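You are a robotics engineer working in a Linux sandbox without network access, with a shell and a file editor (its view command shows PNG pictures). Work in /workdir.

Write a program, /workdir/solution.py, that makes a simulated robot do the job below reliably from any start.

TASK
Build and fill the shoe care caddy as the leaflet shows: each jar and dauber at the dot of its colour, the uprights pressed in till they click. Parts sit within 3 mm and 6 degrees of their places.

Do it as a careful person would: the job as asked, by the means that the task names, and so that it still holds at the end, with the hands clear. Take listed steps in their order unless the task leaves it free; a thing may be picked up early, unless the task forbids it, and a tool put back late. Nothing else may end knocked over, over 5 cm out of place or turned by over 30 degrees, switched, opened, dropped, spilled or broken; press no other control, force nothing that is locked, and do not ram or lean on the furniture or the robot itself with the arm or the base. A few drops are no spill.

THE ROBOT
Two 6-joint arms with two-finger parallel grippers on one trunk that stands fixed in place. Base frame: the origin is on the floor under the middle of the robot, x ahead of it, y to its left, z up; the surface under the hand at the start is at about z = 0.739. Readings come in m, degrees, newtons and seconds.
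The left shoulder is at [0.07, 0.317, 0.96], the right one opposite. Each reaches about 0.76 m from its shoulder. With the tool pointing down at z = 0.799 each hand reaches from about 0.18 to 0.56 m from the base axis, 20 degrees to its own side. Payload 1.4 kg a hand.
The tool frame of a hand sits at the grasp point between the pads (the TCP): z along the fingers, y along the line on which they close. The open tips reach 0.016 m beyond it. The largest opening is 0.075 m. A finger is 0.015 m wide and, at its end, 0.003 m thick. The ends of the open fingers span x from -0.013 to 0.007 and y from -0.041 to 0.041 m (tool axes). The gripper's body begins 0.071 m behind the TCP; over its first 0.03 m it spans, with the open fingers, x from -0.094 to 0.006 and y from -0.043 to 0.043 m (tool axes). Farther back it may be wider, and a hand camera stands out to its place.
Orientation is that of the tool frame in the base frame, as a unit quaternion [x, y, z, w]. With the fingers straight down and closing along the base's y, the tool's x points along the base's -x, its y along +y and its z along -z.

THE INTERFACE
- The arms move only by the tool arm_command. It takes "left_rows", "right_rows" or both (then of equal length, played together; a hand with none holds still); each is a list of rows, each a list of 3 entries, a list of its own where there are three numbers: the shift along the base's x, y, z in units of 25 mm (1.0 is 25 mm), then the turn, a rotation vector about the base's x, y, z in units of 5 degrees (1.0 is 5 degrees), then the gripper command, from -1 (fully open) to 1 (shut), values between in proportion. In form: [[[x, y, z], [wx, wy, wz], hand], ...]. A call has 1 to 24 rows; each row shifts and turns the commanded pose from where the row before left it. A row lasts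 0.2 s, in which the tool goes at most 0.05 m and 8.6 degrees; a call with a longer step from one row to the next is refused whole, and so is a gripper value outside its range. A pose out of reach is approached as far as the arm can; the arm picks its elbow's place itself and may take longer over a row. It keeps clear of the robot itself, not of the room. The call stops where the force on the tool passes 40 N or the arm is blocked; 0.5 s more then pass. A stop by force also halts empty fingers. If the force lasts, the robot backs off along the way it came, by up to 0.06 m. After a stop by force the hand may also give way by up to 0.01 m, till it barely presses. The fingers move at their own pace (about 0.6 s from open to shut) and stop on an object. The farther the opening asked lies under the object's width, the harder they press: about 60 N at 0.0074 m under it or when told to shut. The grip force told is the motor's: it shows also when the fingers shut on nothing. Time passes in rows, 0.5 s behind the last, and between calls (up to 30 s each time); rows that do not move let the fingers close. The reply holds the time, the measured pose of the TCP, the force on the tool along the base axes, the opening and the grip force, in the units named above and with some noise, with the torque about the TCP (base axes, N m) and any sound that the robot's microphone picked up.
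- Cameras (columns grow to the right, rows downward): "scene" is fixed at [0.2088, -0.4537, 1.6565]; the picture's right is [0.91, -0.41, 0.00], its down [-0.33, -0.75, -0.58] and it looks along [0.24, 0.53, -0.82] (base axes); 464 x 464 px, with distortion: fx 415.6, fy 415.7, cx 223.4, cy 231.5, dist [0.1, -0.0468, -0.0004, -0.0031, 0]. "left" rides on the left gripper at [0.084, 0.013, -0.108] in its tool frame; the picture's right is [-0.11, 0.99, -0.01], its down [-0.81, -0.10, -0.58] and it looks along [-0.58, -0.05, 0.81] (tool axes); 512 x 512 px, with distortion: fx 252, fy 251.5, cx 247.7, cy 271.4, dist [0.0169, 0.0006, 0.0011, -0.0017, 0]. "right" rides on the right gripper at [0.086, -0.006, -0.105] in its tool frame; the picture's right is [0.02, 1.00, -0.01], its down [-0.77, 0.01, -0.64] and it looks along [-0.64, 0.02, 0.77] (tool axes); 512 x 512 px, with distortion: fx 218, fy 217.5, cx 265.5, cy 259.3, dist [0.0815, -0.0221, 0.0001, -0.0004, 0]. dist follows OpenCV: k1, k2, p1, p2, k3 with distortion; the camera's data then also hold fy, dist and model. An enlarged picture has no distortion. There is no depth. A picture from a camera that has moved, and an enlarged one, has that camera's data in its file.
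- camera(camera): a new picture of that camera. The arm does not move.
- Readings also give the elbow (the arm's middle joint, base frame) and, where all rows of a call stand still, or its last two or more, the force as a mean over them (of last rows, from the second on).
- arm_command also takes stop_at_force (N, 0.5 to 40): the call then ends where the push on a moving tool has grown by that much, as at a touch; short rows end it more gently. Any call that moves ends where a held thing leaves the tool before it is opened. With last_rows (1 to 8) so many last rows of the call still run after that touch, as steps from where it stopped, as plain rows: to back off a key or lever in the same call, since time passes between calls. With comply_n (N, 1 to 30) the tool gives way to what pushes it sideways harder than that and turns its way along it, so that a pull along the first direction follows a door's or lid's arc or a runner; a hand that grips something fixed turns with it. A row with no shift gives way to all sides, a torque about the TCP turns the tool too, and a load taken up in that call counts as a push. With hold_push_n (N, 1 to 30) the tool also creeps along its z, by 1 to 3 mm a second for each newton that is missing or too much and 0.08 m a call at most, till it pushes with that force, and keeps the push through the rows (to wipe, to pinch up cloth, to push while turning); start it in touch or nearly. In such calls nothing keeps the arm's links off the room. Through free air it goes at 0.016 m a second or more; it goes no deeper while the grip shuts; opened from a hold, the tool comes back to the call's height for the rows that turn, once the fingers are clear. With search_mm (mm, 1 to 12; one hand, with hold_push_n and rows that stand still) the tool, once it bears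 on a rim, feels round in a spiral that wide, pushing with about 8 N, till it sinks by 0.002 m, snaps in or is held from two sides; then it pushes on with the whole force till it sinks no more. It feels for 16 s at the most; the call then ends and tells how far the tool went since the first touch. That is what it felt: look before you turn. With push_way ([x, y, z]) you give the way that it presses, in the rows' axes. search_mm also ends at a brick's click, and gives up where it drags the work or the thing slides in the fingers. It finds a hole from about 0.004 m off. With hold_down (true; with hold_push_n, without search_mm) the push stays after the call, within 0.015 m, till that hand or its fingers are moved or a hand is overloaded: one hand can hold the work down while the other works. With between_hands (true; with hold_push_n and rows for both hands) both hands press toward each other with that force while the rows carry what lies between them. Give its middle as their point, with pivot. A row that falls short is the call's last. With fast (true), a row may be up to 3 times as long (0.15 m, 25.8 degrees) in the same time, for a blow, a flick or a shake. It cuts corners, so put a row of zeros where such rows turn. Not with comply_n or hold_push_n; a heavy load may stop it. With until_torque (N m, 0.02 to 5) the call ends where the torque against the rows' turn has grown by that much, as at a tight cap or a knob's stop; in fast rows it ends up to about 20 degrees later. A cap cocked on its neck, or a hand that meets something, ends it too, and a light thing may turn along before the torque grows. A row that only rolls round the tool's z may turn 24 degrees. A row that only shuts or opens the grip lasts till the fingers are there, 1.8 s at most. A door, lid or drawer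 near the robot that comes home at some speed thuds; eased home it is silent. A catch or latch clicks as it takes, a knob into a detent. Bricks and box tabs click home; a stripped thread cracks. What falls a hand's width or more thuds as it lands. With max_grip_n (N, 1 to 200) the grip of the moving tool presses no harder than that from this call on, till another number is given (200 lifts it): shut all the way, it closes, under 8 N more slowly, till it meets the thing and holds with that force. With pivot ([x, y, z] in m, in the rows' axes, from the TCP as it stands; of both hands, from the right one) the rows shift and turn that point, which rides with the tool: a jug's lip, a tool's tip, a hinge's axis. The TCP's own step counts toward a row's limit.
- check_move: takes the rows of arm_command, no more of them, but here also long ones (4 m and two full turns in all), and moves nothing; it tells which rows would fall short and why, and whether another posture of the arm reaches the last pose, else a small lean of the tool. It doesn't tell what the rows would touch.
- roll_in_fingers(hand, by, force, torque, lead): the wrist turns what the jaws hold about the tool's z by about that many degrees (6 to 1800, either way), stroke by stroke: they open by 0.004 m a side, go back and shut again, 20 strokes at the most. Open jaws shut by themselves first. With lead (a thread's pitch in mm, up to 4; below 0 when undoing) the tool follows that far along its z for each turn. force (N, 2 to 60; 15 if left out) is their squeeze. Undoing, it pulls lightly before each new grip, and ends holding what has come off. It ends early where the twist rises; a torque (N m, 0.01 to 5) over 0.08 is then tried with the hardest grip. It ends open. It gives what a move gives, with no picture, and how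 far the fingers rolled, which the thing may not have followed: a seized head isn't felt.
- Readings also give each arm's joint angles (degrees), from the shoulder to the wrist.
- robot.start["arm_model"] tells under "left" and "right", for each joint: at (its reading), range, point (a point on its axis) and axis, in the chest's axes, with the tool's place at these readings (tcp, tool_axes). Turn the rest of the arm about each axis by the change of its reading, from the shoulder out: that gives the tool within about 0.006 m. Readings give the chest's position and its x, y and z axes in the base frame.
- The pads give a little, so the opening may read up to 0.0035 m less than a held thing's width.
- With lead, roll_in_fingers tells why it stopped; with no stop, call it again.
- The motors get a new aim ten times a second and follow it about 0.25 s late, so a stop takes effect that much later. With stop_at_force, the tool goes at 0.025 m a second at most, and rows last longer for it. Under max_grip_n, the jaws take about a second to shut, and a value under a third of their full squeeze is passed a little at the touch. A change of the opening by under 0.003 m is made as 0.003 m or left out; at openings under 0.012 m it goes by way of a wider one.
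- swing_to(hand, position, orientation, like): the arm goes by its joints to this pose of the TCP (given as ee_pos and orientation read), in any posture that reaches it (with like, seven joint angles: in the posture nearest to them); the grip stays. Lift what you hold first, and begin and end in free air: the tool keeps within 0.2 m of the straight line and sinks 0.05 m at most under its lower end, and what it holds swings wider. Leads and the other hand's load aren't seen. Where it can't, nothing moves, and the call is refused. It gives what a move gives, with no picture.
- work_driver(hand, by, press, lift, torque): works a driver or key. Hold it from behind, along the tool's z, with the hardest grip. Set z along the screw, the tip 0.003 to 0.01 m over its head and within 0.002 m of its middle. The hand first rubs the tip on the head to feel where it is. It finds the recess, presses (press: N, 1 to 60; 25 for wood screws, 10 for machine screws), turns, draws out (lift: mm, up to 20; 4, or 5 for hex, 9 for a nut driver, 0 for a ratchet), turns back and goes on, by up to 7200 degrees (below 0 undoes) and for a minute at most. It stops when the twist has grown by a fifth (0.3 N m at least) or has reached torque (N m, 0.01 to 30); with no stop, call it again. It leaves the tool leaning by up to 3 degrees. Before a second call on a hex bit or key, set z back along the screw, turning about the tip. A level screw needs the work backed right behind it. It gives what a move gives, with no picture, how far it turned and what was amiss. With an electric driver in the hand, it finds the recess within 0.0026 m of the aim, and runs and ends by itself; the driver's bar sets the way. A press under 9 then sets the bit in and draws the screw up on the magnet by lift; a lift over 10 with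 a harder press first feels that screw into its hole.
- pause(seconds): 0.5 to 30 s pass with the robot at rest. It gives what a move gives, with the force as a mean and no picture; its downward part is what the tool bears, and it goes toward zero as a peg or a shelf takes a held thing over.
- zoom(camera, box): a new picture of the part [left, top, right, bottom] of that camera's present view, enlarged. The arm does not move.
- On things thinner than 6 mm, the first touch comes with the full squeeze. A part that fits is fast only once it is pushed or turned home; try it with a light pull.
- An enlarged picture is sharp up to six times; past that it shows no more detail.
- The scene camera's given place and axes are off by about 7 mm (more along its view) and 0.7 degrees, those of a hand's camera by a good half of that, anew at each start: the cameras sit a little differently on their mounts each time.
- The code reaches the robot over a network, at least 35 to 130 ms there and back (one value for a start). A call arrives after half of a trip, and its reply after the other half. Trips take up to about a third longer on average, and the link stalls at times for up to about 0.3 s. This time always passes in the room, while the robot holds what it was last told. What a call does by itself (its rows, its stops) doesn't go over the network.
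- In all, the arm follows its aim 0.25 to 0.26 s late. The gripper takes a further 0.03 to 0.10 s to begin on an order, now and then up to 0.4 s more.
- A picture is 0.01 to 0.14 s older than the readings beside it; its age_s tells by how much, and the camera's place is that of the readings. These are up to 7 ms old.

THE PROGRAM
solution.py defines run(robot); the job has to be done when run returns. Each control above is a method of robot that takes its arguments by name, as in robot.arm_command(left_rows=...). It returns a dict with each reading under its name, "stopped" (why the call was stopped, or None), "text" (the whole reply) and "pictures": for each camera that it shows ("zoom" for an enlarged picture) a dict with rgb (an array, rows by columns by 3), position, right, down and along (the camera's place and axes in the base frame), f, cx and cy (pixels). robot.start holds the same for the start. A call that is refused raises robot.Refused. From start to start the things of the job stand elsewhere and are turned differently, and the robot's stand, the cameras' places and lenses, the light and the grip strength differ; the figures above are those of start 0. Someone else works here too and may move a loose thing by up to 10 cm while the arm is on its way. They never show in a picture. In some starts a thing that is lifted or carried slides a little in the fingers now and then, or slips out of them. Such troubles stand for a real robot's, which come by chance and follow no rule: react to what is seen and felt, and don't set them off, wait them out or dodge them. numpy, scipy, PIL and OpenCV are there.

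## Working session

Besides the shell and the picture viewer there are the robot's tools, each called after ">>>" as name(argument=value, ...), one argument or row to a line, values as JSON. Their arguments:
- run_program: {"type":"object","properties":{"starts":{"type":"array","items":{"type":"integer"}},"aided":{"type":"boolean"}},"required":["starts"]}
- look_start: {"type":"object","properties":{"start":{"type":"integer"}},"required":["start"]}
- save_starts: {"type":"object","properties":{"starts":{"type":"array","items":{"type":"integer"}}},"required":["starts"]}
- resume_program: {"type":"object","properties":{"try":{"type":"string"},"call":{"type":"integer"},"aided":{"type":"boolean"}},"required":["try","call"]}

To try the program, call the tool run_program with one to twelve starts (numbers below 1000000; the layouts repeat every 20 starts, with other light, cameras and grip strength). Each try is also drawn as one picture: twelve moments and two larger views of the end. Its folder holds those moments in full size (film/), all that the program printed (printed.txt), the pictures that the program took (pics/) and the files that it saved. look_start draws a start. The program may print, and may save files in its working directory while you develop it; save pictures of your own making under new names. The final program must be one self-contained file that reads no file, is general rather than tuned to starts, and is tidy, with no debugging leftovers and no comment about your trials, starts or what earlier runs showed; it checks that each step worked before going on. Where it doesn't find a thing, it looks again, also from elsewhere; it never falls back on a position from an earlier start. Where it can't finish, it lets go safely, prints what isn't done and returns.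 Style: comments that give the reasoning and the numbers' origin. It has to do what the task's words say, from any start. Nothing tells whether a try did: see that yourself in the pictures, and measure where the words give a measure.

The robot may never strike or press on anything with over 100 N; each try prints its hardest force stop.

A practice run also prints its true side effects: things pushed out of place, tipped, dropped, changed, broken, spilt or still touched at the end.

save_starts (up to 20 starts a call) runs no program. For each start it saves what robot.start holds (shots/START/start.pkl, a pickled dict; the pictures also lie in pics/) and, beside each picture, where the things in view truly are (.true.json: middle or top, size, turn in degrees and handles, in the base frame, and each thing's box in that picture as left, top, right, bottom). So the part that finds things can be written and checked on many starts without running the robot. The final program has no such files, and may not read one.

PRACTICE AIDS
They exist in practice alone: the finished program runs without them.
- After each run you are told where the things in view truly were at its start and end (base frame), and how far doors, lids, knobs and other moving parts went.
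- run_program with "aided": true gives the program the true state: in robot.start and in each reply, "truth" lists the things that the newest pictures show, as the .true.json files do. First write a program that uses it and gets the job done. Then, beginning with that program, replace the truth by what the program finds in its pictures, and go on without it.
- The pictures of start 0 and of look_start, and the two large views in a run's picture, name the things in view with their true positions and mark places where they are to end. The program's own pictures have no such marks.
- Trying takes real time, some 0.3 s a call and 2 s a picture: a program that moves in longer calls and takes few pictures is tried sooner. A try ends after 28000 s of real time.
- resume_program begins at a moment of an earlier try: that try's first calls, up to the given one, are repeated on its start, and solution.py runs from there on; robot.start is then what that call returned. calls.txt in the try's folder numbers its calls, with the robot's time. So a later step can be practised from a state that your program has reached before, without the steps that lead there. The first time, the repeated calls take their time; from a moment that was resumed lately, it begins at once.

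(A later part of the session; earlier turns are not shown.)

```bash
cd /workdir && wc -l src/*.py && cat tools/ed.py && cat src/80_job.py src/75_seat.py
```

```text
    21 src/00_head.py
    80 src/10_geometry.py
   134 src/20_shapes.py
   175 src/25_kit.py
   219 src/30_vision.py
   310 src/40_arm.py
   200 src/50_room.py
   221 src/55_calibrate.py
   392 src/60_find.py
   289 src/65_plan.py
   115 src/70_handle.py
   295 src/75_seat.py
   160 src/80_job.py
  2611 total
def sub(f,a,b):
    f='/workdir/'+f if '/' in f else __import__('glob').glob(f'/workdir/src/{f}*')[0]
    s=open(f).read(); assert s.count(a)==1,(f,a,s.count(a)); open(f,'w').write(s.replace(a,b))
def cut(f,a,z,b):
    """replace from the start of a up to the start of z (or the end if z is None)"""
    f='/workdir/'+f if '/' in f else __import__('glob').glob(f'/workdir/src/{f}*')[0]
    s=open(f).read(); assert s.count(a)==1,(f,a,s.count(a)); i=s.index(a); j=len(s) if z is None else s.index(z,i); open(f,'w').write(s[:i]+b+s[j:])
# ------------------------------------------------------------------------------------------------
# The job.
# ------------------------------------------------------------------------------------------------
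def dot_colours(room, views, dots):
    """The creams' names for three dots: red, brown and black are ever less red, in any light."""
    redness = []
    for dot in dots:
        points = apply(room.box.pose, circle(dot, 2.0) * room.scale * MM)
        redness.append(np.median([tint(view.colours_at(points))[:, 0]
                                  for view in best_views(views, points + MM * UP, [room.box], 5)]))
    return [CREAMS[rank] for rank in np.argsort(np.argsort(redness)[::-1])]


def list_parts(room, views):
    """The parts in the leaflet's order, each with its place in the box."""
    kinds = kinds_of_parts(room.scale)
    pose, room.box = room.box.pose, Part(kinds["box"])
    room.box.pose = pose
    jars = dot_colours(room, views, [(x, JAR_Y, BOX_FLOOR) for x in DOT_X])
    daubers = dot_colours(room, views, [(x + SMALL_DOT_OFFSET, DAUBER_Y, BOX_HEIGHT) for x in DOT_X])

    def part(name, x, y, z=0.0, colour=None, turn=np.eye(4)):
        return Part(kinds[name], colour, shift(np.array([x, y, BOX_FLOOR + z]) * room.scale * MM) @ turn)

    spine = part("long divider", 0, SPINE_Y)
    ribs = [part("short divider", x, SPINE_Y - SHORT_SLOT_Y) for x in (-SHORT_X, SHORT_X)]
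    filling = [part("brush", 0, BRUSH_Y),
               *[part("jar", x, JAR_Y, colour=colour) for x, colour in zip(DOT_X, jars)],
               *[part("dauber", x, DAUBER_Y, colour=colour) for x, colour in zip(DOT_X, daubers)]]
    uprights = [part("upright", x, SPINE_Y) for x in (-MORTISE_X, MORTISE_X)]
    bar = part("bar", 0, SPINE_Y, SHOULDER)
    pegs = [part("peg", x, SPINE_Y + PEG_TIP_Y, PEG_HOLE, turn=ON_SIDE) for x in (-MORTISE_X, MORTISE_X)]
    bar.mates = uprights
    for rib, peg, upright in zip(ribs, pegs, uprights):
        rib.mates, peg.mates = [spine], [upright]
    return [spine, *ribs, *filling, *uprights, bar, *pegs]


def get_ready(room):
    """Calibrates the arms and finds the box, the parts and the free table."""
    for arm in room.arms:
        # Shut jaws hide the least. Straight up is the one way known to be free.
        arm.opening = 4 * MM
        arm.play([shift(UP * max(0, room.table + 0.26 - arm.aim[Z, 3])) @ arm.aim])
    for arm in room.arms:
        room.park(arm)
    views = calibrate(room)
    learn_table_colour(room, views)
    room.parts = list_parts(room, views)
    find_walls(room, Overview(room, views))
    look_everywhere(room, views, 4)


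def place_box(room):
    for leg in plan_box_move(room):
        slide(room, room.box, leg._replace(start=room.box.pose))
        if not look_closely(room, room.box, 6):
            raise Trouble("the box is not where it was left")


def advance_part(room, part):
    """Takes a part one leg further on its way into the box."""
    if part.pose is None:
        raise Trouble(f"the {part.name} is not to be seen")
    holder = next((arm for arm in room.arms if arm.held is part), None)
    cost, leg = plan_carry(room, part, holder)
    print("PLAN", round(cost, 1), leg.arm.name, leg.end is not None)
    if cost > 4 and not (holder or part.kind.rack or part.box) and (draw := plan_draw(room, part)):
        slide(room, part, draw)
        stray = 20
    else:
        if np.isinf(cost):
            if holder or not len(part.kind.holds) or not (clearing := plan_clearing(room, part)):
                raise Trouble(f"there is no way to bring the {part.name} to its place")
            part, leg = clearing
        if not holder:
            pick_up(room, part, leg)
        if leg.end is None:
            carry_to_seat(room, leg.arm)
            seat_part(room, leg.arm)
            return
        put_down(room, part, leg)
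        stray = 5
    if not look_closely(room, part, stray):
        raise Trouble(f"the {part.name} is not where it was left")


def recover(room, failures):
    """Frees the hands and looks at everything anew; the more often it has failed, the closer."""
    for arm in room.arms:
        back_away(room, arm)
    for arm in room.arms:
        # A grip that keeps failing is given up, so that the part is taken anew.
        if arm.held and failures % 3 == 0:
            set_aside(room, arm)
    look_everywhere(room, [], min(3 + failures, 6))


def secure_uprights(room, uprights):
    """Bar and pegs may lever an upright out of its catch, and the sound does not tell which.

    The one nearest to where a hand last worked comes first, and all are pressed gently at first.
    """
    hands = np.array([arm.tool[:3, 3] for arm in room.arms])
    uprights = sorted(uprights, key=lambda upright: upright.distance(hands).min())
    for hardest, upright in itertools.product((22, 33), uprights):
        if room.arms[0].caught < len(uprights):
            press_home(room, upright, len(uprights), hardest)
    if room.arms[0].caught < len(uprights):
        raise Trouble("an upright does not click again")


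def build(room):
    """Takes the leaflet's steps in their order. Gives up when one of them has failed eight times."""
    failures, legs = collections.Counter(), collections.Counter()
    troubled = box_placed = False
    while True:
        part = next((part for part in room.parts if not part.done), None)
        uprights = [each for each in room.parts if each.kind.name == "upright" and each.done]
        try:
            if troubled:
                recover(room, failures[part])
                troubled = False
            elif not box_placed:
                # The job can be done where the box stands, so two tries at moving it are enough.
                box_placed = failures[part] > 0
                place_box(room)
                box_placed = True
            elif room.arms[0].caught < len(uprights) and len(room.free_arms()) == 2:
                secure_uprights(room, uprights)
            elif part:
                legs[part] += 1
                advance_part(room, part)
            else:
                return
        except Trouble as trouble:
            print(f"Trouble: {trouble}.")
            failures[part] += 1
            troubled = True
        if failures[part] == 8 or legs[part] == 20:
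            return


def run(robot):
    room = Room(robot)
    for _ in range(3):
        try:
            get_ready(room)
            build(room)
            break
        except Trouble as trouble:
            print(f"Trouble: {trouble}.")
    for step, arm in itertools.product((back_away, set_aside, Room.park), room.arms):
        with contextlib.suppress(Trouble):
            if arm.held or step is not set_aside:
                step(room, arm)
    missing = [part.name for part in room.parts if not part.done] if room.parts else ["all parts"]
    if room.arms[0].caught < 2:
        missing.append("the uprights' click")
    print(f"Not done: {', '.join(missing)}." if missing else "The caddy is built and filled.")
# ------------------------------------------------------------------------------------------------
# Seating. The fits leave half a millimetre, less than the arms can be trusted for, so both cameras
# measure the part against the box at every step.
# ------------------------------------------------------------------------------------------------
# Jaws centre and square what they hold; it is free only to shift and turn between the pads.
CREEP_SPREAD = spread((1.5, 0.3, 1.5), (0.3, 2, 0.3))      # from one look to the next
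GRIP_SPREAD = spread((2.5, 1.2, 2.5), (1, 3, 1))           # as it was taken
SLIP_SPREAD = spread((7, 1.2, 7), (1, 12, 1))              # when it has slid in the fingers
BOX_SPREAD = spread((2, 2, 0.01), (0.001, 0.001, 1))
SEATED_SPREAD = spread(0.8, 0.7)
LOADED_CAMERA_SPREAD = spread(2, 0.5)


class Watch:
    """A picture from each hand, with the box and the given parts in it fitted to both."""

    def __init__(self, room, points, parts):
        self.room = room
        self.views = {arm: arm.look_at(points, 0.035) for arm in room.arms}
        self.cameras = {arm: Link(view.pose, LOADED_CAMERA_SPREAD) for arm, view in self.views.items()}
        for widening, tries in ((1, 1), (4, 12)):
            self.box = Link(room.box.pose, widening * BOX_SPREAD)
            self.chains = {room.box: [self.box]} | {part: self.seated_chain(part) for part in parts}
            if best_of(tries, self.box, self.links(), lambda: self.fit(3 * MM, *self.chains), 0.7) > 0.5:
                return
        raise Trouble("the box is not where it was")

    def seated_chain(self, part, widening=1):
        return [self.box, Link(inverse(self.room.box.pose) @ seat_of(self.room, part), widening * SEATED_SPREAD)]

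    def links(self):
        return [*self.cameras.values(), *(chain[-1] for chain in self.chains.values())]

    def fit(self, tolerance, *judged):
        """Fits all things together, and returns the match of those to be judged."""
        hiding = {self.room.stand, *self.room.things(), *(arm.held for arm in self.views if arm.held)}
        sights = {thing: [Sight(view, thing.shape, self.cameras[arm], chain, hiding - {thing})
                          for arm, view in self.views.items()] for thing, chain in self.chains.items()}
        fit(sum(sights.values(), []), tolerance)
        # Each camera tells what the other one cannot, so the far one counts as much as the near one.
        sights = [sight for thing in judged for sight in sights[thing]]
        return np.average([match([sight]) for sight in sights],
                          weights=[np.clip(len(sight.points), 1, 60) ** 2 for sight in sights])

    def add(self, part, chain, tries, enough):
        """Fits one more part, which hangs on this chain of links. Returns its match."""
        self.chains[part] = chain
        best_of(tries, chain[-1], self.links(), lambda: self.fit(2 * MM, part), enough)
        part.pose = chain[0].pose @ chain[1].pose
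        return self.fit(0.8 * MM, part)

    def add_held(self, arm, sigmas, enough=0.9):
        """Fits the part in a hand, allowing it ever more freedom till it matches well enough."""
        part, to_camera = arm.held, inverse(self.views[arm].pose) @ arm.tool
        results = []
        for sigma in sigmas:
            grip = Link(to_camera @ part.in_hand, sigma, to_camera @ shift(PAD * MM * UP))
            tries = 40 if sigma is SLIP_SPREAD else 8
            # More freedom always matches a little better, so it has to earn its place.
            results.append((self.add(part, [self.cameras[arm], grip], tries, enough) - 0.04 * len(results), grip))
            if results[-1][0] > enough - 0.05:
                break
        grip = max(results, key=lambda result: result[0])[1]
        edges = self.add(part, [self.cameras[arm], grip], 1, enough)
        if edges < 0.35:
            raise Trouble(f"the {part.name} does not sit in the hand as it did")
        part.in_hand = inverse(to_camera) @ grip.pose
        return edges

    def note_poses(self):
        for thing, chain in self.chains.items():
            thing.pose = functools.reduce(np.matmul, [link.pose for link in chain])


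def seat_of(room, part):
    """The part's seat, turned to whichever of the poses that look alike is nearest to the part's."""
    seat = room.box.pose @ part.goal
    turn, count = heading(inverse(seat) @ part.pose), len(part.kind.turns)
    if count <= 2:
        turn = np.rint(turn * count / (2 * np.pi)) * 2 * np.pi / count
    return seat @ spin(Z, turn)


def is_in_place(room, part):
    """The task allows 3 mm and 6 degrees; a quarter of that is kept for the measuring error.

    Height is what the cameras measure worst, and a part that was felt to bear has no error in it.
    """
    middle = shift(part.shape.middle)
    miss = difference(seat_of(room, part) @ middle, part.pose @ middle)
    return length(miss[:3] * (1, 1, 0.6)) < 2.25 * MM and length(miss[3:]) < 4.5 * DEG


def leading_end(part):
    return part.shape.corners[part.shape.corners[:, Z] < 0.5 * MM]


def seat_for_grip(room, arm):
    """The seat of the held part, turned as suits the way it is held."""
    choice = room.arms.index(arm), 0
    stop = seat_stop(room, arm.held, present_grip(arm), room.box.pose, [])
    return stop.pose_for(choice)


def carry_to_seat(room, arm):
    """Brings the part over its seat, and posts the other hand to watch."""
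    part, grip, seat = arm.held, inverse(arm.held.in_hand), seat_for_grip(room, arm)
    # What has to be watched is how a part enters its guides, or, if it has none, how it comes to rest.
    poses = seat @ shift(np.outer((part.kind.entry * part.kind.guided, 0, part.kind.entry + HOVER), UP))
    postures = arm.joints_for(np.array([*poses @ grip, seat @ grip @ BACKED_OFF]))
    points = part.kind.balls[::3, :3]
    if part.kind.guided:
        points = np.vstack([points, np.resize(leading_end(part), (len(part.kind.balls) // 2, 3))])
    room.park(arm.other)
    room.travel(arm, postures[2])
    go_and_view(room, arm.other, apply(poses[0], points + 2 * MM * UP),
                eyes=[(arm.frames(postures[0])[-1] @ arm.mount)[:3, 3]],
                other=arm.balls(postures, arm.width))
    arm.settle(poses[2] @ grip, 2 * MM)


def wiggle(arm, frame, radius):
    """Three circles about the frame's z axis; they find an opening, and break the friction in it."""
    angles = np.linspace(0, 6 * np.pi, 23)
    steps = spin(Z, angles)[:, :3, X] * radius * np.abs(np.sin(angles / 6))[:, None] ** 0.5
    arm.play(shift(steps @ frame[:3, :3].T) @ arm.aim)


def press_till_click(arm, wanted, hardest=33):
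    """Presses the upright in the jaws down till so many catches hold.

    A push fit takes up to about 25 N, and the robot stops a call at 40 N.
    """
    start = arm.tool
    for force in (10, 16, 22, 28, 33, 33):
        if arm.caught < wanted and force <= hardest:
            joints = arm.joints_for(shift((arm.tool - start)[Z, 3] * UP) @ start)
            arm.play([arm.pressing(joints, -each * UP) for each in (force - 3, force)])
            if arm.caught < wanted and force > 25:
                wiggle(arm, np.eye(4), 3 * MM)
    # Ease off in stages, or the wrist swings back.
    arm.play([advance(arm.stated_tool, share * arm.lead) for share in (0.7, 0.4, 0.1)])


def press_home(room, upright, wanted, hardest):
    """Takes an upright that stands in its seat by its tenon, sets it straight and presses it."""
    but = [upright]
    cost, leg = slide_leg(room, upright, holds_at(room, upright, upright.pose, but), upright.pose, upright.pose, but)
    if cost < np.inf:
        close_in(room, upright, leg)
        grasp(leg.arm, upright, leg.grip)
        leg.arm.held = None
        press_till_click(leg.arm, wanted, hardest)
        let_go(leg.arm)
        check_seated(room, upright)


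class Fitting:
    """A held part on its way into its seat. Heights count from the seat, along the way in."""

    def __init__(self, room, arm):
        self.room, self.arm, self.part = room, arm, arm.held
        self.entry, self.play = self.part.kind.entry, self.part.kind.play
        self.free_lead = arm.lead
        self.expected = 0.98        # the match that the part should reach
        self.look(GRIP_SPREAD)

    def look(self, sigma=CREEP_SPREAD):
        room, arm, part = self.room, self.arm, self.part
        part.pose = arm.tool @ part.in_hand
        watch = Watch(room, part.corners, part.mates)
        # Shade lowers the match as the part goes in, but only slowly; a sudden drop is a slip.
        self.expected = max(watch.add_held(arm, [sigma, SLIP_SPREAD], self.expected - 0.08),
                            self.expected - 0.03)
        watch.note_poses()
        # The mates have play in their own seats, and the part has to follow their tops.
        strays = [place(mate.pose - seat_of(room, mate), mate.shape.size * UP) for mate in part.mates]
        seat = shift(np.mean(strays or [0 * UP], 0)) @ seat_of(room, part)
        # The seat is counted from the part as it was seen, so that the arm's remaining error drops out.
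        self.seat = arm.tool @ part.in_hand @ inverse(part.pose) @ seat

    def offsets(self):
        """Of the part's leading end from where it belongs: as last seen, plus what the arm did since."""
        end = leading_end(self.part)
        return apply(inverse(self.seat) @ self.arm.tool @ self.part.in_hand, end) - end

    @property
    def height(self):
        return self.offsets()[:, Z].mean()

    @property
    def aside(self):
        return length(self.offsets()[:, :2]).max()

    def tool_for(self, height):
        return self.seat @ shift(height * UP) @ inverse(self.part.in_hand)

    def push(self):
        """The lead that contact has built up, in the seat's axes; 10 mm are 3 to 7 N."""
        return (self.arm.lead - self.free_lead)[:3] @ self.seat[:3, :3]

    def relax(self):
        self.arm.play([advance(self.arm.stated_tool, self.free_lead)])

    def draw_out(self):
        """Straight back without turning, since the part may still be in its guides."""
        self.relax()
        way = self.seat[:3, Z] * max(self.entry + 6 * MM - self.height, 0)
        self.arm.glide(shift(way) @ self.arm.tool, 4 * MM)
        self.expected = 0.98
        self.look(GRIP_SPREAD)

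    def line_up(self, height):
        """Brings the part square over its opening. Fine moves hunt, so a few are as good as many."""
        arm = self.arm
        if arm.room(arm.joints_for(np.array([self.tool_for(0), self.tool_for(height)]))).min() < 0:
            raise Trouble(f"the wrist cannot turn the {self.part.name} square as it sits in the hand")
        arm.settle(self.tool_for(height + 3 * MM), 1.2 * MM)
        self.look()
        for _ in range(3):
            if self.aside > self.play:
                arm.settle(self.tool_for(height), 0.6 * MM)
                self.look()
        self.free_lead = arm.lead
        if self.aside > self.play + 3 * MM:
            raise arm.mishap(f"the {self.part.name} does not line up with its seat")

    def push_in(self, bottom):
        """Goes in by steps. False if the part hangs up before it is down to the given height."""
        # A peg has no floor under it, so it is aimed at its place and not beyond.
        deepest, stalls = 0 if self.part.kind.name == "peg" else -2 * MM, 0
        lined_up = self.tool_for(0)
        for _ in range(25):
            before = self.height
            self.arm.glide(self.tool_for(max(self.height - 5 * MM, deepest)), 2.5 * MM)
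            self.look()
            if self.height < 0.5 * MM or (self.height < bottom and self.push()[Z] < -4 * MM):
                return True
            if self.height > max(before - MM, bottom):
                wiggle(self.arm, self.seat, (3 + 1.5 * stalls) * MM)
                self.look()
            stalls = stalls + 1 if self.height > max(before - MM, bottom) else 0
            jammed = stalls > 2 or length(self.push()[:2]) > 10 * MM or self.push()[Z] < -20 * MM
            if jammed or length(difference(lined_up, self.tool_for(0))[3:]) > 10 * DEG:
                break
        return self.height < bottom

    def lower(self):
        """No walls guide a jar or the brush, so it is centred while it barely clears the floor."""
        for height, rounds in ((9 * MM, 1), (1.5 * MM, 4)):
            for allowed in np.linspace(0.8, 1.6, rounds) * MM:
                for _ in range(6):
                    # Once it bears on something, more corrections would only drag the box along.
                    if length(self.push()) > 12 * MM:
                        height = self.height + 1.5 * MM
                        self.relax()
                    if self.aside > allowed or abs(self.height - height) > 1.5 * MM:
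                        self.arm.correct(self.tool_for(height))
                self.look()
                if self.aside < allowed + 0.3 * MM and self.height < height + 2 * MM:
                    break
        return self.height < 7 * MM


def check_seated(room, part):
    watch = Watch(room, part.corners, part.mates)
    edges = watch.add(part, [watch.box, Link(part.local, 2 * SEATED_SPREAD)], 6, 0.85)
    watch.note_poses()
    print("SEATED", round(edges, 2), (twist(inverse(seat_of(room, part)) @ part.pose) / spread(1, 1)).round(1))
    return edges > 0.35 and is_in_place(room, part)


def seat_part(room, arm):
    """Puts the held part in, lets go, and looks whether it sits right."""
    fitting, part, wanted = Fitting(room, arm), arm.held, arm.caught + 1
    # An upright's catch holds it about 1.5 mm up until it is pressed.
    bottom = {"upright": 3.5, "peg": 1.8}.get(part.kind.name, 2.5) * MM
    for _ in range(4):
        fitting.line_up(fitting.entry + 2.5 * MM)
        if fitting.push_in(bottom) if part.kind.guided else fitting.lower():
            break
        fitting.draw_out()
    else:
        raise arm.mishap(f"the {part.name} hangs up short of its seat")
    if part.kind.name == "upright":
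        press_till_click(arm, wanted)
    if part.kind.guided:
        fitting.relax()
    part.tie_to(room.box)
    let_go(arm)
    if not check_seated(room, part):
        raise Trouble(f"the {part.name} does not sit in its place")
    if part.kind.name == "upright" and arm.caught < wanted:
        raise Trouble("the upright did not click")
    part.done = True
```

```bash
cd /workdir && cat src/00_head.py src/10_geometry.py src/20_shapes.py src/25_kit.py
```

```text
"""Build and fill the shoe care caddy."""
import collections
import contextlib
import functools
import itertools
import re

import cv2
import numpy as np
from scipy import ndimage
from scipy.optimize import least_squares
from scipy.spatial import ConvexHull
from scipy.spatial.transform import Rotation


class Trouble(Exception):
    """A step did not work. The text says what was seen or felt."""


class NoWay(Trouble):
    """A move could not be planned, so nothing has moved."""
# ------------------------------------------------------------------------------------------------
# Poses are 4 x 4 matrices in metres and radians. Most helpers also take whole stacks of them.
# ------------------------------------------------------------------------------------------------
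MM = 0.001
DEG = np.pi / 180
X, Y, Z = 0, 1, 2
UP = np.array([0.0, 0.0, 1.0])
RANDOM = np.random.default_rng(0)
inverse = np.linalg.inv


def length(vectors):
    return np.linalg.norm(vectors, axis=-1)


def unit(vectors):
    return vectors / (length(vectors)[..., None] + 1e-12)


def shift(step):
    step = np.asarray(step, float)
    pose = np.tile(np.eye(4), step.shape[:-1] + (1, 1))
    pose[..., :3, 3] = step
    return pose


def spin(axis, angle):
    angle = np.asarray(angle, float)
    pose = np.tile(np.eye(4), angle.shape + (1, 1))
    u, v = (axis + 1) % 3, (axis + 2) % 3
    pose[..., u, u] = pose[..., v, v] = np.cos(angle)
    pose[..., v, u] = np.sin(angle)
    pose[..., u, v] = -np.sin(angle)
    return pose


def place(pose, point):
    """One point, carried by a pose or by each pose of a stack."""
    return pose[..., :3, :3] @ np.asarray(point, float) + pose[..., :3, 3]


def apply(pose, points):
    """A list of points, carried by a pose or by each pose of a stack."""
    return points @ np.swapaxes(pose[..., :3, :3], -1, -2) + pose[..., None, :3, 3]


def nudge(change):
    """The pose for six numbers: a shift and a rotation vector."""
    pose = shift(change[:3])
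    pose[:3, :3] = cv2.Rodrigues(np.array(change[3:], float))[0]
    return pose


def twist(pose):
    """The six numbers of a pose; undoes nudge."""
    return np.r_[pose[:3, 3], Rotation.from_matrix(pose[:3, :3]).as_rotvec()]


def difference(start, end):
    """Shift and turn from one pose to another, along the base's axes."""
    return np.r_[end[:3, 3] - start[:3, 3], twist(end @ inverse(start))[3:]]


def advance(pose, change):
    """A pose shifted, and turned about its own origin, along the base's axes; undoes difference."""
    return shift(pose[:3, 3]) @ nudge(change) @ shift(-pose[:3, 3]) @ pose


def heading(pose):
    return np.arctan2(pose[..., Y, X], pose[..., X, X])


def spread(millimetres, degrees):
    """Six standard deviations from one or three for the shift and one or three for the turn."""
    return np.r_[np.ones(3) * millimetres * MM, np.ones(3) * degrees * DEG]


def grid(*axes):
    """All combinations of the given values, one in each row."""
    return np.array(list(itertools.product(*axes)), float)
# ------------------------------------------------------------------------------------------------
# Shapes: convex pieces to test clearance and lines of sight, and edges to match with pictures.
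# ------------------------------------------------------------------------------------------------
# A piece is bounded along these directions: exact for a block, a twelve-sided prism for a cylinder.
BOUNDS = np.vstack([spin(Z, np.arange(6) * 30 * DEG)[:, :3, X], UP])
EDGE_STEP = 1.5 * MM


class Piece:
    """A part of a shape, in mm. An edge is its two ends and the normals of its two faces."""

    def __init__(self, solids, edges):
        self.solids = solids
        self.edges = np.array(edges, float)
        self.paint = "wood"

    def fuzzy(self):
        """Bristles show edges all over, which would match any pose; so this piece gets none."""
        self.edges = self.edges[:0]
        return self

    def painted(self, paint):
        self.paint = paint
        return self


def blocks(added, removed=()):
    """Blocks (x0, x1, y0, y1, z0, z1), less those removed, with the creases that result."""
    spans = np.sort(np.array([*added, *removed], float).reshape(-1, 3, 2), axis=2)
    cuts = [np.unique(spans[:, axis].round(6)) for axis in (X, Y, Z)]
    middles = np.stack(np.meshgrid(*[(c[1:] + c[:-1]) / 2 for c in cuts], indexing="ij"), -1)
    filled = np.zeros(middles.shape[:3], bool)
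    for index, span in enumerate(spans):
        filled[((middles > span[:, 0]) & (middles < span[:, 1])).all(-1)] = index < len(added)

    # A grid line is a crease where the four cells round it do not make a flat face.
    edges = []
    for axis, u, v in ((X, Y, Z), (Y, X, Z), (Z, X, Y)):
        cells = np.pad(np.moveaxis(filled, axis, -1), 1).astype(int)
        crease = cells[1:, 1:] + cells[:-1, :-1] != cells[1:, :-1] + cells[:-1, 1:]
        change = np.diff(crease.astype(int))
        for (i, j, first), (_, _, last) in zip(np.argwhere(change > 0), np.argwhere(change < 0)):
            edge = np.zeros((4, 3))
            edge[:2, axis] = cuts[axis][[first, last]]
            edge[:2, u], edge[:2, v] = cuts[u][i], cuts[v][j]
            edges.append(edge)

    # Cover the filled cells with few blocks, each grown as far as it will go.
    solids, uncovered = [], filled.copy()
    while uncovered.any():
        low = np.argwhere(uncovered)[0]
        high = low + 1
        for axis, (end, step) in itertools.product((Z, X, Y), ((high, 1), (low, -1))):
            while (0 <= end[axis] <= filled.shape[axis]
                   and filled[tuple(map(slice, low, high))].all()):
                end[axis] += step
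            end[axis] -= step
        uncovered[tuple(map(slice, low, high))] = False
        solids.append(grid(*[c[[a, b]] for c, a, b in zip(cuts, low, high)]))
    return Piece(solids, edges)


def convex(points):
    hull = ConvexHull(points)
    normals = hull.equations[:, :3]
    edges = [[*points[np.delete(hull.simplices[face], corner)], normals[face], normals[other]]
             for (face, corner), other in np.ndenumerate(hull.neighbors)
             if other > face and normals[face] @ normals[other] < 0.9999]
    return Piece([points[hull.vertices]], edges)


def circle(centre, radius, axis=Z):
    return centre + radius * spin(axis, np.arange(32) * np.pi / 16)[:, :3, (axis + 1) % 3]


def turned(*profile):
    """A convex body turned about z, from its (radius, height) pairs."""
    return convex(np.vstack([circle(height * UP, radius) for radius, height in profile]))


def ring(centre, radius, axis=Z):
    """The rim of a hole or of a painted dot."""
    points = circle(centre, radius, axis)
    return Piece([], np.stack([points, np.roll(points, 1, 0), 0 * points, 0 * points], 1))


class Shape:
    """Pieces joined and brought to metres at the scale of this kit."""

    def __init__(self, scale, *pieces):
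        self.solids = [solid * scale * MM for piece in pieces for solid in piece.solids]
        self.paints = [piece.paint for piece in pieces for _ in piece.solids]
        self.slabs = np.array([np.sort(solid @ BOUNDS.T, axis=0)[[0, -1]] for solid in self.solids])
        self.corners = np.vstack(self.solids)
        self.size = np.ptp(self.corners, axis=0)
        self.middle = self.corners.min(0) + self.size / 2
        self.radius = length(self.corners - self.middle).max()

        edges = np.vstack([piece.edges for piece in pieces])
        starts, runs = edges[:, 0] * scale * MM, (edges[:, 1] - edges[:, 0]) * scale * MM
        counts = np.ceil(length(runs) / EDGE_STEP).astype(int)
        edge = np.repeat(np.arange(len(edges)), counts)
        along = np.concatenate([(np.arange(count) + 0.5) / count for count in counts])
        self.points = starts[edge] + along[:, None] * runs[edge]
        self.steps = (runs / counts[:, None])[edge]
        self.normals = edges[edge, 2:]
        # Faces that meet at under 50 degrees belong to a curve, which shows only as an outline.
        self.sharp = self.normals.prod(1).sum(1) < np.cos(50 * DEG)
        first_solid = np.cumsum([0] + [len(piece.solids) for piece in pieces[:-1]])
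        owner = np.repeat(first_solid, [len(piece.edges) for piece in pieces])[edge]
        self.owner = np.where(self.normals.any((1, 2)), owner, -1)

    def distances(self, points):
        """How far each point is outside each solid at least; negative inside."""
        reach = (points @ BOUNDS.T)[..., None, :]
        return np.maximum(self.slabs[:, 0] - reach, reach - self.slabs[:, 1]).max(-1)

    def crossed(self, eye, points, margin):
        """For each point and solid, whether the line from the point to the eye runs through it."""
        start = (points @ BOUNDS.T)[:, None]
        run = BOUNDS @ eye - start + 1e-12
        near = (self.slabs[:, 0] - margin - start) / run
        far = (self.slabs[:, 1] + margin - start) / run
        enter, leave = np.minimum(near, far).max(-1), np.maximum(near, far).min(-1)
        return (leave > np.maximum(enter, 0)) & (enter < 1)

    def edges_seen_from(self, eye):
        """Indices of the edge points that show from this place in the shape's own frame."""
        facing = np.einsum("nkj,nj->nk", self.normals, eye - self.points) >= 0
        index = np.flatnonzero(np.where(self.sharp, facing.any(1), facing[:, 0] != facing[:, 1]))
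        crossed = self.crossed(eye, self.points[index], -0.1 * MM)
        # A round piece lies inside its own prism; its normals have already told what shows of it.
        crossed &= self.owner[index, None] != np.arange(len(self.solids))
        return index[~crossed.any(1)]
# ------------------------------------------------------------------------------------------------
# The kit, in mm as measured in enlarged pictures, for a box 277.5 mm long. All parts of a kit share
# one scale, which the calibration finds. The box's frame lies under its middle, with x along it and
# y towards the thick wall. Each part's frame lies at the end that goes in first, with z out of it.
# ------------------------------------------------------------------------------------------------
BOX_LENGTH, BOX_WIDTH, BOX_HEIGHT, BOX_FLOOR = 277.5, 161.8, 36.0, 7.8
SPINE_Y = -8.0                      # the line of the long divider, the uprights and the bar
SHORT_X, MORTISE_X = 33.7, 121.0
DOT_X = (-67.45, 0.0, 67.45)        # the jars' dots and the daubers' holes
JAR_Y, BRUSH_Y, DAUBER_Y = -41.1, 24.8, 67.9
SMALL_DOT_OFFSET = 16.1             # from a dauber's hole to its dot, along x


def box_shape(scale):
    inside = (BOX_FLOOR, BOX_HEIGHT)
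    hollows = [(-98.7, 98.7, -70.9, 55.1, *inside),
               (-103.55, 103.55, SPINE_Y - 3.15, SPINE_Y + 3.15, *inside)]
    for side in (-1, 1):
        hollows += [(side * SHORT_X - 3.15, side * SHORT_X + 3.15, -75.7, -70.9, *inside),
                    (side * MORTISE_X - 8.3, side * MORTISE_X + 8.3,
                     SPINE_Y - 20.4, SPINE_Y + 20.4, *inside)]
    body = (-BOX_LENGTH / 2, BOX_LENGTH / 2, -BOX_WIDTH / 2, BOX_WIDTH / 2, 0, BOX_HEIGHT)
    marks = [mark for x in DOT_X for mark in (
        ring((x, DAUBER_Y, BOX_HEIGHT), 5.3),
        ring((x + SMALL_DOT_OFFSET, DAUBER_Y, BOX_HEIGHT), 5.2),
        ring((x, JAR_Y, BOX_FLOOR), 11.65))]
    wood = blocks([body], hollows)
    # The contact shadow blurs the edges that lie on the table, so they are left out.
    wood.edges = wood.edges[wood.edges[:, :2, Z].any(1)]
    return Shape(scale, wood, *marks)


DIVIDER_THICKNESS, DIVIDER_HEIGHT = 4.7, 28.0
SHORT_SLOT_Y = 29.2                 # the slot of a short divider, from its middle
SHOULDER, PEG_HOLE, UPRIGHT_HEIGHT = 114.7, 136.2, 149.9
BAR_WIDTH, BAR_THICKNESS = 35.8, 16.0
PEG_SHAFT = 41.1
PEG_TIP_Y = 21.7                    # beyond the spine; the head is then 1.5 mm short of the bar
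RACK_FLOOR = 4.7                    # parts in a rack stand this far above the table
CREAMS = ("red", "brown", "black")
ON_FACE, ON_SIDE, UPSIDE_DOWN = spin(Y, 90 * DEG), spin(X, 90 * DEG), spin(X, 180 * DEG)


def plank(along_x, along_y, low, high, x=0.0, y=0.0):
    return (x - along_x / 2, x + along_x / 2, y - along_y / 2, y + along_y / 2, low, high)


def brush_back():
    """A plank with rounded corners and a rounded upper edge."""
    outlines = []
    for inset, height in ((0, 24.9), (0, 42.2), (0.9, 44.4), (3.1, 45.3)):
        corner = apply(spin(Z, np.pi / 32), circle(height * UP, 11.2 - inset))
        outlines.append(corner + np.sign(corner) * (80.8, 11.7, 0))
    return convex(np.vstack(outlines))


# Shut jaws square what they hold, so a hand that comes in rolled has another pose on it afterwards.
GRIP = np.dtype([("taking", float, (4, 4)), ("holding", float, (4, 4)), ("width", float),
                 ("opening", float), ("cost", float)])
WIDEST = 0.075
PAD, TIP = 8.0, 16.0                # the middle of the pads' ends and the tips, beyond the TCP


def pinches(points, width, yaws=(0,), leans=np.linspace(-60, 60, 17), rolls=(0,), depth=PAD, past=0.0,
            gap=7.0, cost=0.0, scale=1.0):
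    """Tool poses in a part's frame that close on these points, along y at a yaw of 0.

    The tool leans about the closing line and rolls across it. The first point is the best one. A round
    thing squirts out of the tips of leaning fingers, so these reach past its middle, by so many mm when
    they lie level. Each open jaw leaves the gap, and more if it is rolled.
    """
    index, *angles = grid(range(len(points)), yaws, rolls, leans).T
    yaw, roll, lean = np.array(angles) * DEG
    grips = np.zeros(len(index), GRIP)
    for stage, angle in (("taking", roll), ("holding", 0)):
        grips[stage] = (shift(np.array(points)[index.astype(int)] * scale * MM) @ spin(Z, yaw)
                        @ shift(np.outer(np.sin(lean), (-past * MM, 0, 0)))
                        @ spin(X, angle) @ spin(Y, np.pi + lean) @ shift(-depth * MM * UP))
    grips["width"] = width * scale * MM
    grips["opening"] = (width > 0) * np.minimum((width * scale + 2 * gap + 20 * np.abs(roll)) * MM, WIDEST)
    grips["cost"] = (cost + length(np.subtract(points, points[0]))[index.astype(int)] / 40
                     + (width > 0) * (roll / (24 * DEG)) ** 2)
    return grips


class Kind:
    """What parts of one kind share. Lengths are given in mm at the nominal scale.

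    turns: how many turns about z leave it as it was; laid_out: its pose over the table at first;
    fallen: the other ways in which it can lie; rack: the height of its rack; grips: to carry it;
    holds: to slide it on the table or to press it down; entry: how far it goes into its seat; play: how far off the
    middle it may be and still go in.
    """

    def __init__(self, name, scale, shape, turns, grips, entry=BOX_HEIGHT - BOX_FLOOR, play=2.0,
                 laid_out=np.eye(4), fallen=(), rack=0.0, holds=()):
        self.name, self.shape = name, shape
        self.turns = spin(Z, np.arange(turns) * 2 * np.pi / turns)
        self.grips, self.holds = (np.concatenate([np.zeros(0, GRIP), *each]) for each in (grips, holds))
        self.entry, self.play, self.rack = np.array([entry, play, rack]) * scale * MM
        self.guided = play < 2
        self.rests = [shift((scale - 1) * laid_out[:3, 3]) @ laid_out]
        self.rests += [shift(-apply(turn, shape.corners)[:, Z].min() * UP) @ turn for turn in fallen]
        self.on_table = self.rests[1:] if rack else self.rests
        # Small balls along its edges stand for it while it is moved.
        index = np.unique(np.rint(shape.points / (10 * MM)), axis=0, return_index=True)[1]
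        self.balls = np.c_[shape.points[index], np.full(len(index), 2 * MM)]


def kinds_of_parts(scale):
    pinch = functools.partial(pinches, scale=scale)
    # Shut fingertips that bear on a flat top draw a thing near that the jaws cannot reach round.
    bear_on = functools.partial(pinch, width=0, yaws=range(0, 180, 30), leans=range(-42, 43, 7),
                                rolls=range(-72, 73, 12), depth=TIP)
    level, racked = np.eye(4), shift(RACK_FLOOR * MM * UP)
    on_head = spin(X, 87 * DEG)         # a stick with a head lies on both, a little off level
    kinds = {}

    def add(name, pieces, **facts):
        kinds[name] = Kind(name, scale, Shape(scale, *pieces), **facts)

    kinds["box"] = Kind("box", scale, box_shape(scale), turns=1, grips=[], holds=[
        pinch([(x, DAUBER_Y, 22) for x in (-20, 30)], 25.8, (0, 180)),
        pinch([(x, -75.9, 22) for x in (0, -60, 60)], 10, (0, 180)),
        pinch([(x, y, 22) for x in (-118.7, 118.7) for y in (28, -44)], 40, (90, 270))])
    add("long divider",
        [blocks([plank(204.9, DIVIDER_THICKNESS, 0, DIVIDER_HEIGHT)],
                [plank(6.2, DIVIDER_THICKNESS, 13.5, DIVIDER_HEIGHT, x=x) for x in (-SHORT_X, SHORT_X)])],
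        turns=2, play=0.8, laid_out=racked, rack=15, fallen=[level, ON_SIDE],
        grips=[pinch([(x, 0, 21) for x in (0, -55, 55)], DIVIDER_THICKNESS)])
    add("short divider",
        [blocks([plank(DIVIDER_THICKNESS, 75.6, 0, DIVIDER_HEIGHT)],
                [plank(DIVIDER_THICKNESS, 6.2, 0, 14.5, y=SHORT_SLOT_Y)])],
        turns=1, play=0.75, laid_out=racked, rack=15, fallen=[level, ON_FACE],
        grips=[pinch([(0, y, 21) for y in (0, -18, 18)], DIVIDER_THICKNESS, (90, 270))])
    add("brush",
        [blocks([plank(171, 38, 0, 24.9)]).painted("black"), brush_back().painted("dark wood")],
        turns=2, fallen=[spin(X, 82 * DEG), UPSIDE_DOWN],
        grips=[pinch([(x, 0, 39.5) for x in (0, -20, 20)], 45.8)],
        holds=[pinch([(x, 0, 34) for x in (40, 70)], 45.8, (0, 180), range(-70, 71, 7), range(-24, 25, 12),
                     depth=11)])
    add("jar",
        [turned((23.3, 0), (24.7, 1.5), (24.7, 5.1)).painted("cream"),
         turned((24.7, 5.1), (24.7, 23.5)).painted(None),
         turned((24.7, 23.5), (24.7, 43.7), (23.8, 45)).painted("cream")],
        turns=24, fallen=[ON_SIDE, UPSIDE_DOWN],
        grips=[pinch([(0, 0, 38)], 50, past=4), pinch([(0, 0, 38)], 50, past=2, gap=3.5, cost=1.5)],
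        holds=[pinch([(0, 0, z) for z in (32, 37)], 50, leans=[*range(-74, -46, 3), *range(-40, 50, 10)],
                     rolls=range(-48, 49, 12), past=past, gap=gap, cost=(4 - past) ** 2 / 7 + (7 - gap) / 2)
               for past in (4, 0, -3) for gap in (7, 3)])
    add("dauber",
        [turned((4.2, 0), (5, 1.2), (5, 60.8)),
         turned((6, 60.8), (12.5, 66.4), (12.5, 80.6)).painted("cream"),
         turned((10.6, 80.6), (10.3, 97.8)).painted("cream").fuzzy()],
        turns=24, play=0.8, laid_out=racked, rack=26, fallen=[on_head],
        grips=[pinch([(0, 0, 72)], 25, past=3)])
    add("upright",
        [blocks([plank(15.7, 39.7, 0, SHOULDER), plank(15.7, 19.7, SHOULDER, UPRIGHT_HEIGHT)]),
         *[ring((0, y, PEG_HOLE), 4.3, Y) for y in (-9.85, 9.85)]],
        turns=2, play=0.5, laid_out=racked, rack=26, fallen=[level, ON_FACE, ON_SIDE],
        grips=[pinch([(0, 0, 125)], 15.7, [90]), pinch([(0, 0, 130)], 19.7, cost=0.2)],
        holds=[pinch([(0, 0, 143.5)], 15.7, [90])])
    add("bar",
        [blocks([plank(285.6, BAR_WIDTH, 0, BAR_THICKNESS)],
                [plank(17.3, 21.2, 0, BAR_THICKNESS, x=x) for x in (-MORTISE_X, MORTISE_X)])],
        turns=2, entry=UPRIGHT_HEIGHT - SHOULDER, play=0.75, fallen=[ON_SIDE],
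        grips=[pinch([(x, 0, 11) for x in (0, -25, 25)], BAR_WIDTH),
               pinch([(x, 0, 15.5) for x in (0, -25, 25)], BAR_WIDTH, rolls=(-14, 0, 14), cost=1.7)],
        holds=[bear_on([(0, 0, BAR_THICKNESS)]), bear_on([(80, 0, BAR_THICKNESS)], cost=0.5)])
    add("peg",
        [turned((2.6, 0), (4, 4.1), (4, PEG_SHAFT)),
         turned((8, PEG_SHAFT), (8, 55.3), (6.6, 56.7)).painted("blue")],
        turns=24, entry=31.5, play=1.2, laid_out=shift(11.8 * MM * UP) @ ON_SIDE, rack=6,
        fallen=[on_head, UPSIDE_DOWN], grips=[pinch([(0, 0, 50)], 16, leans=range(-126, 127, 7), depth=11)])
    return kinds
```

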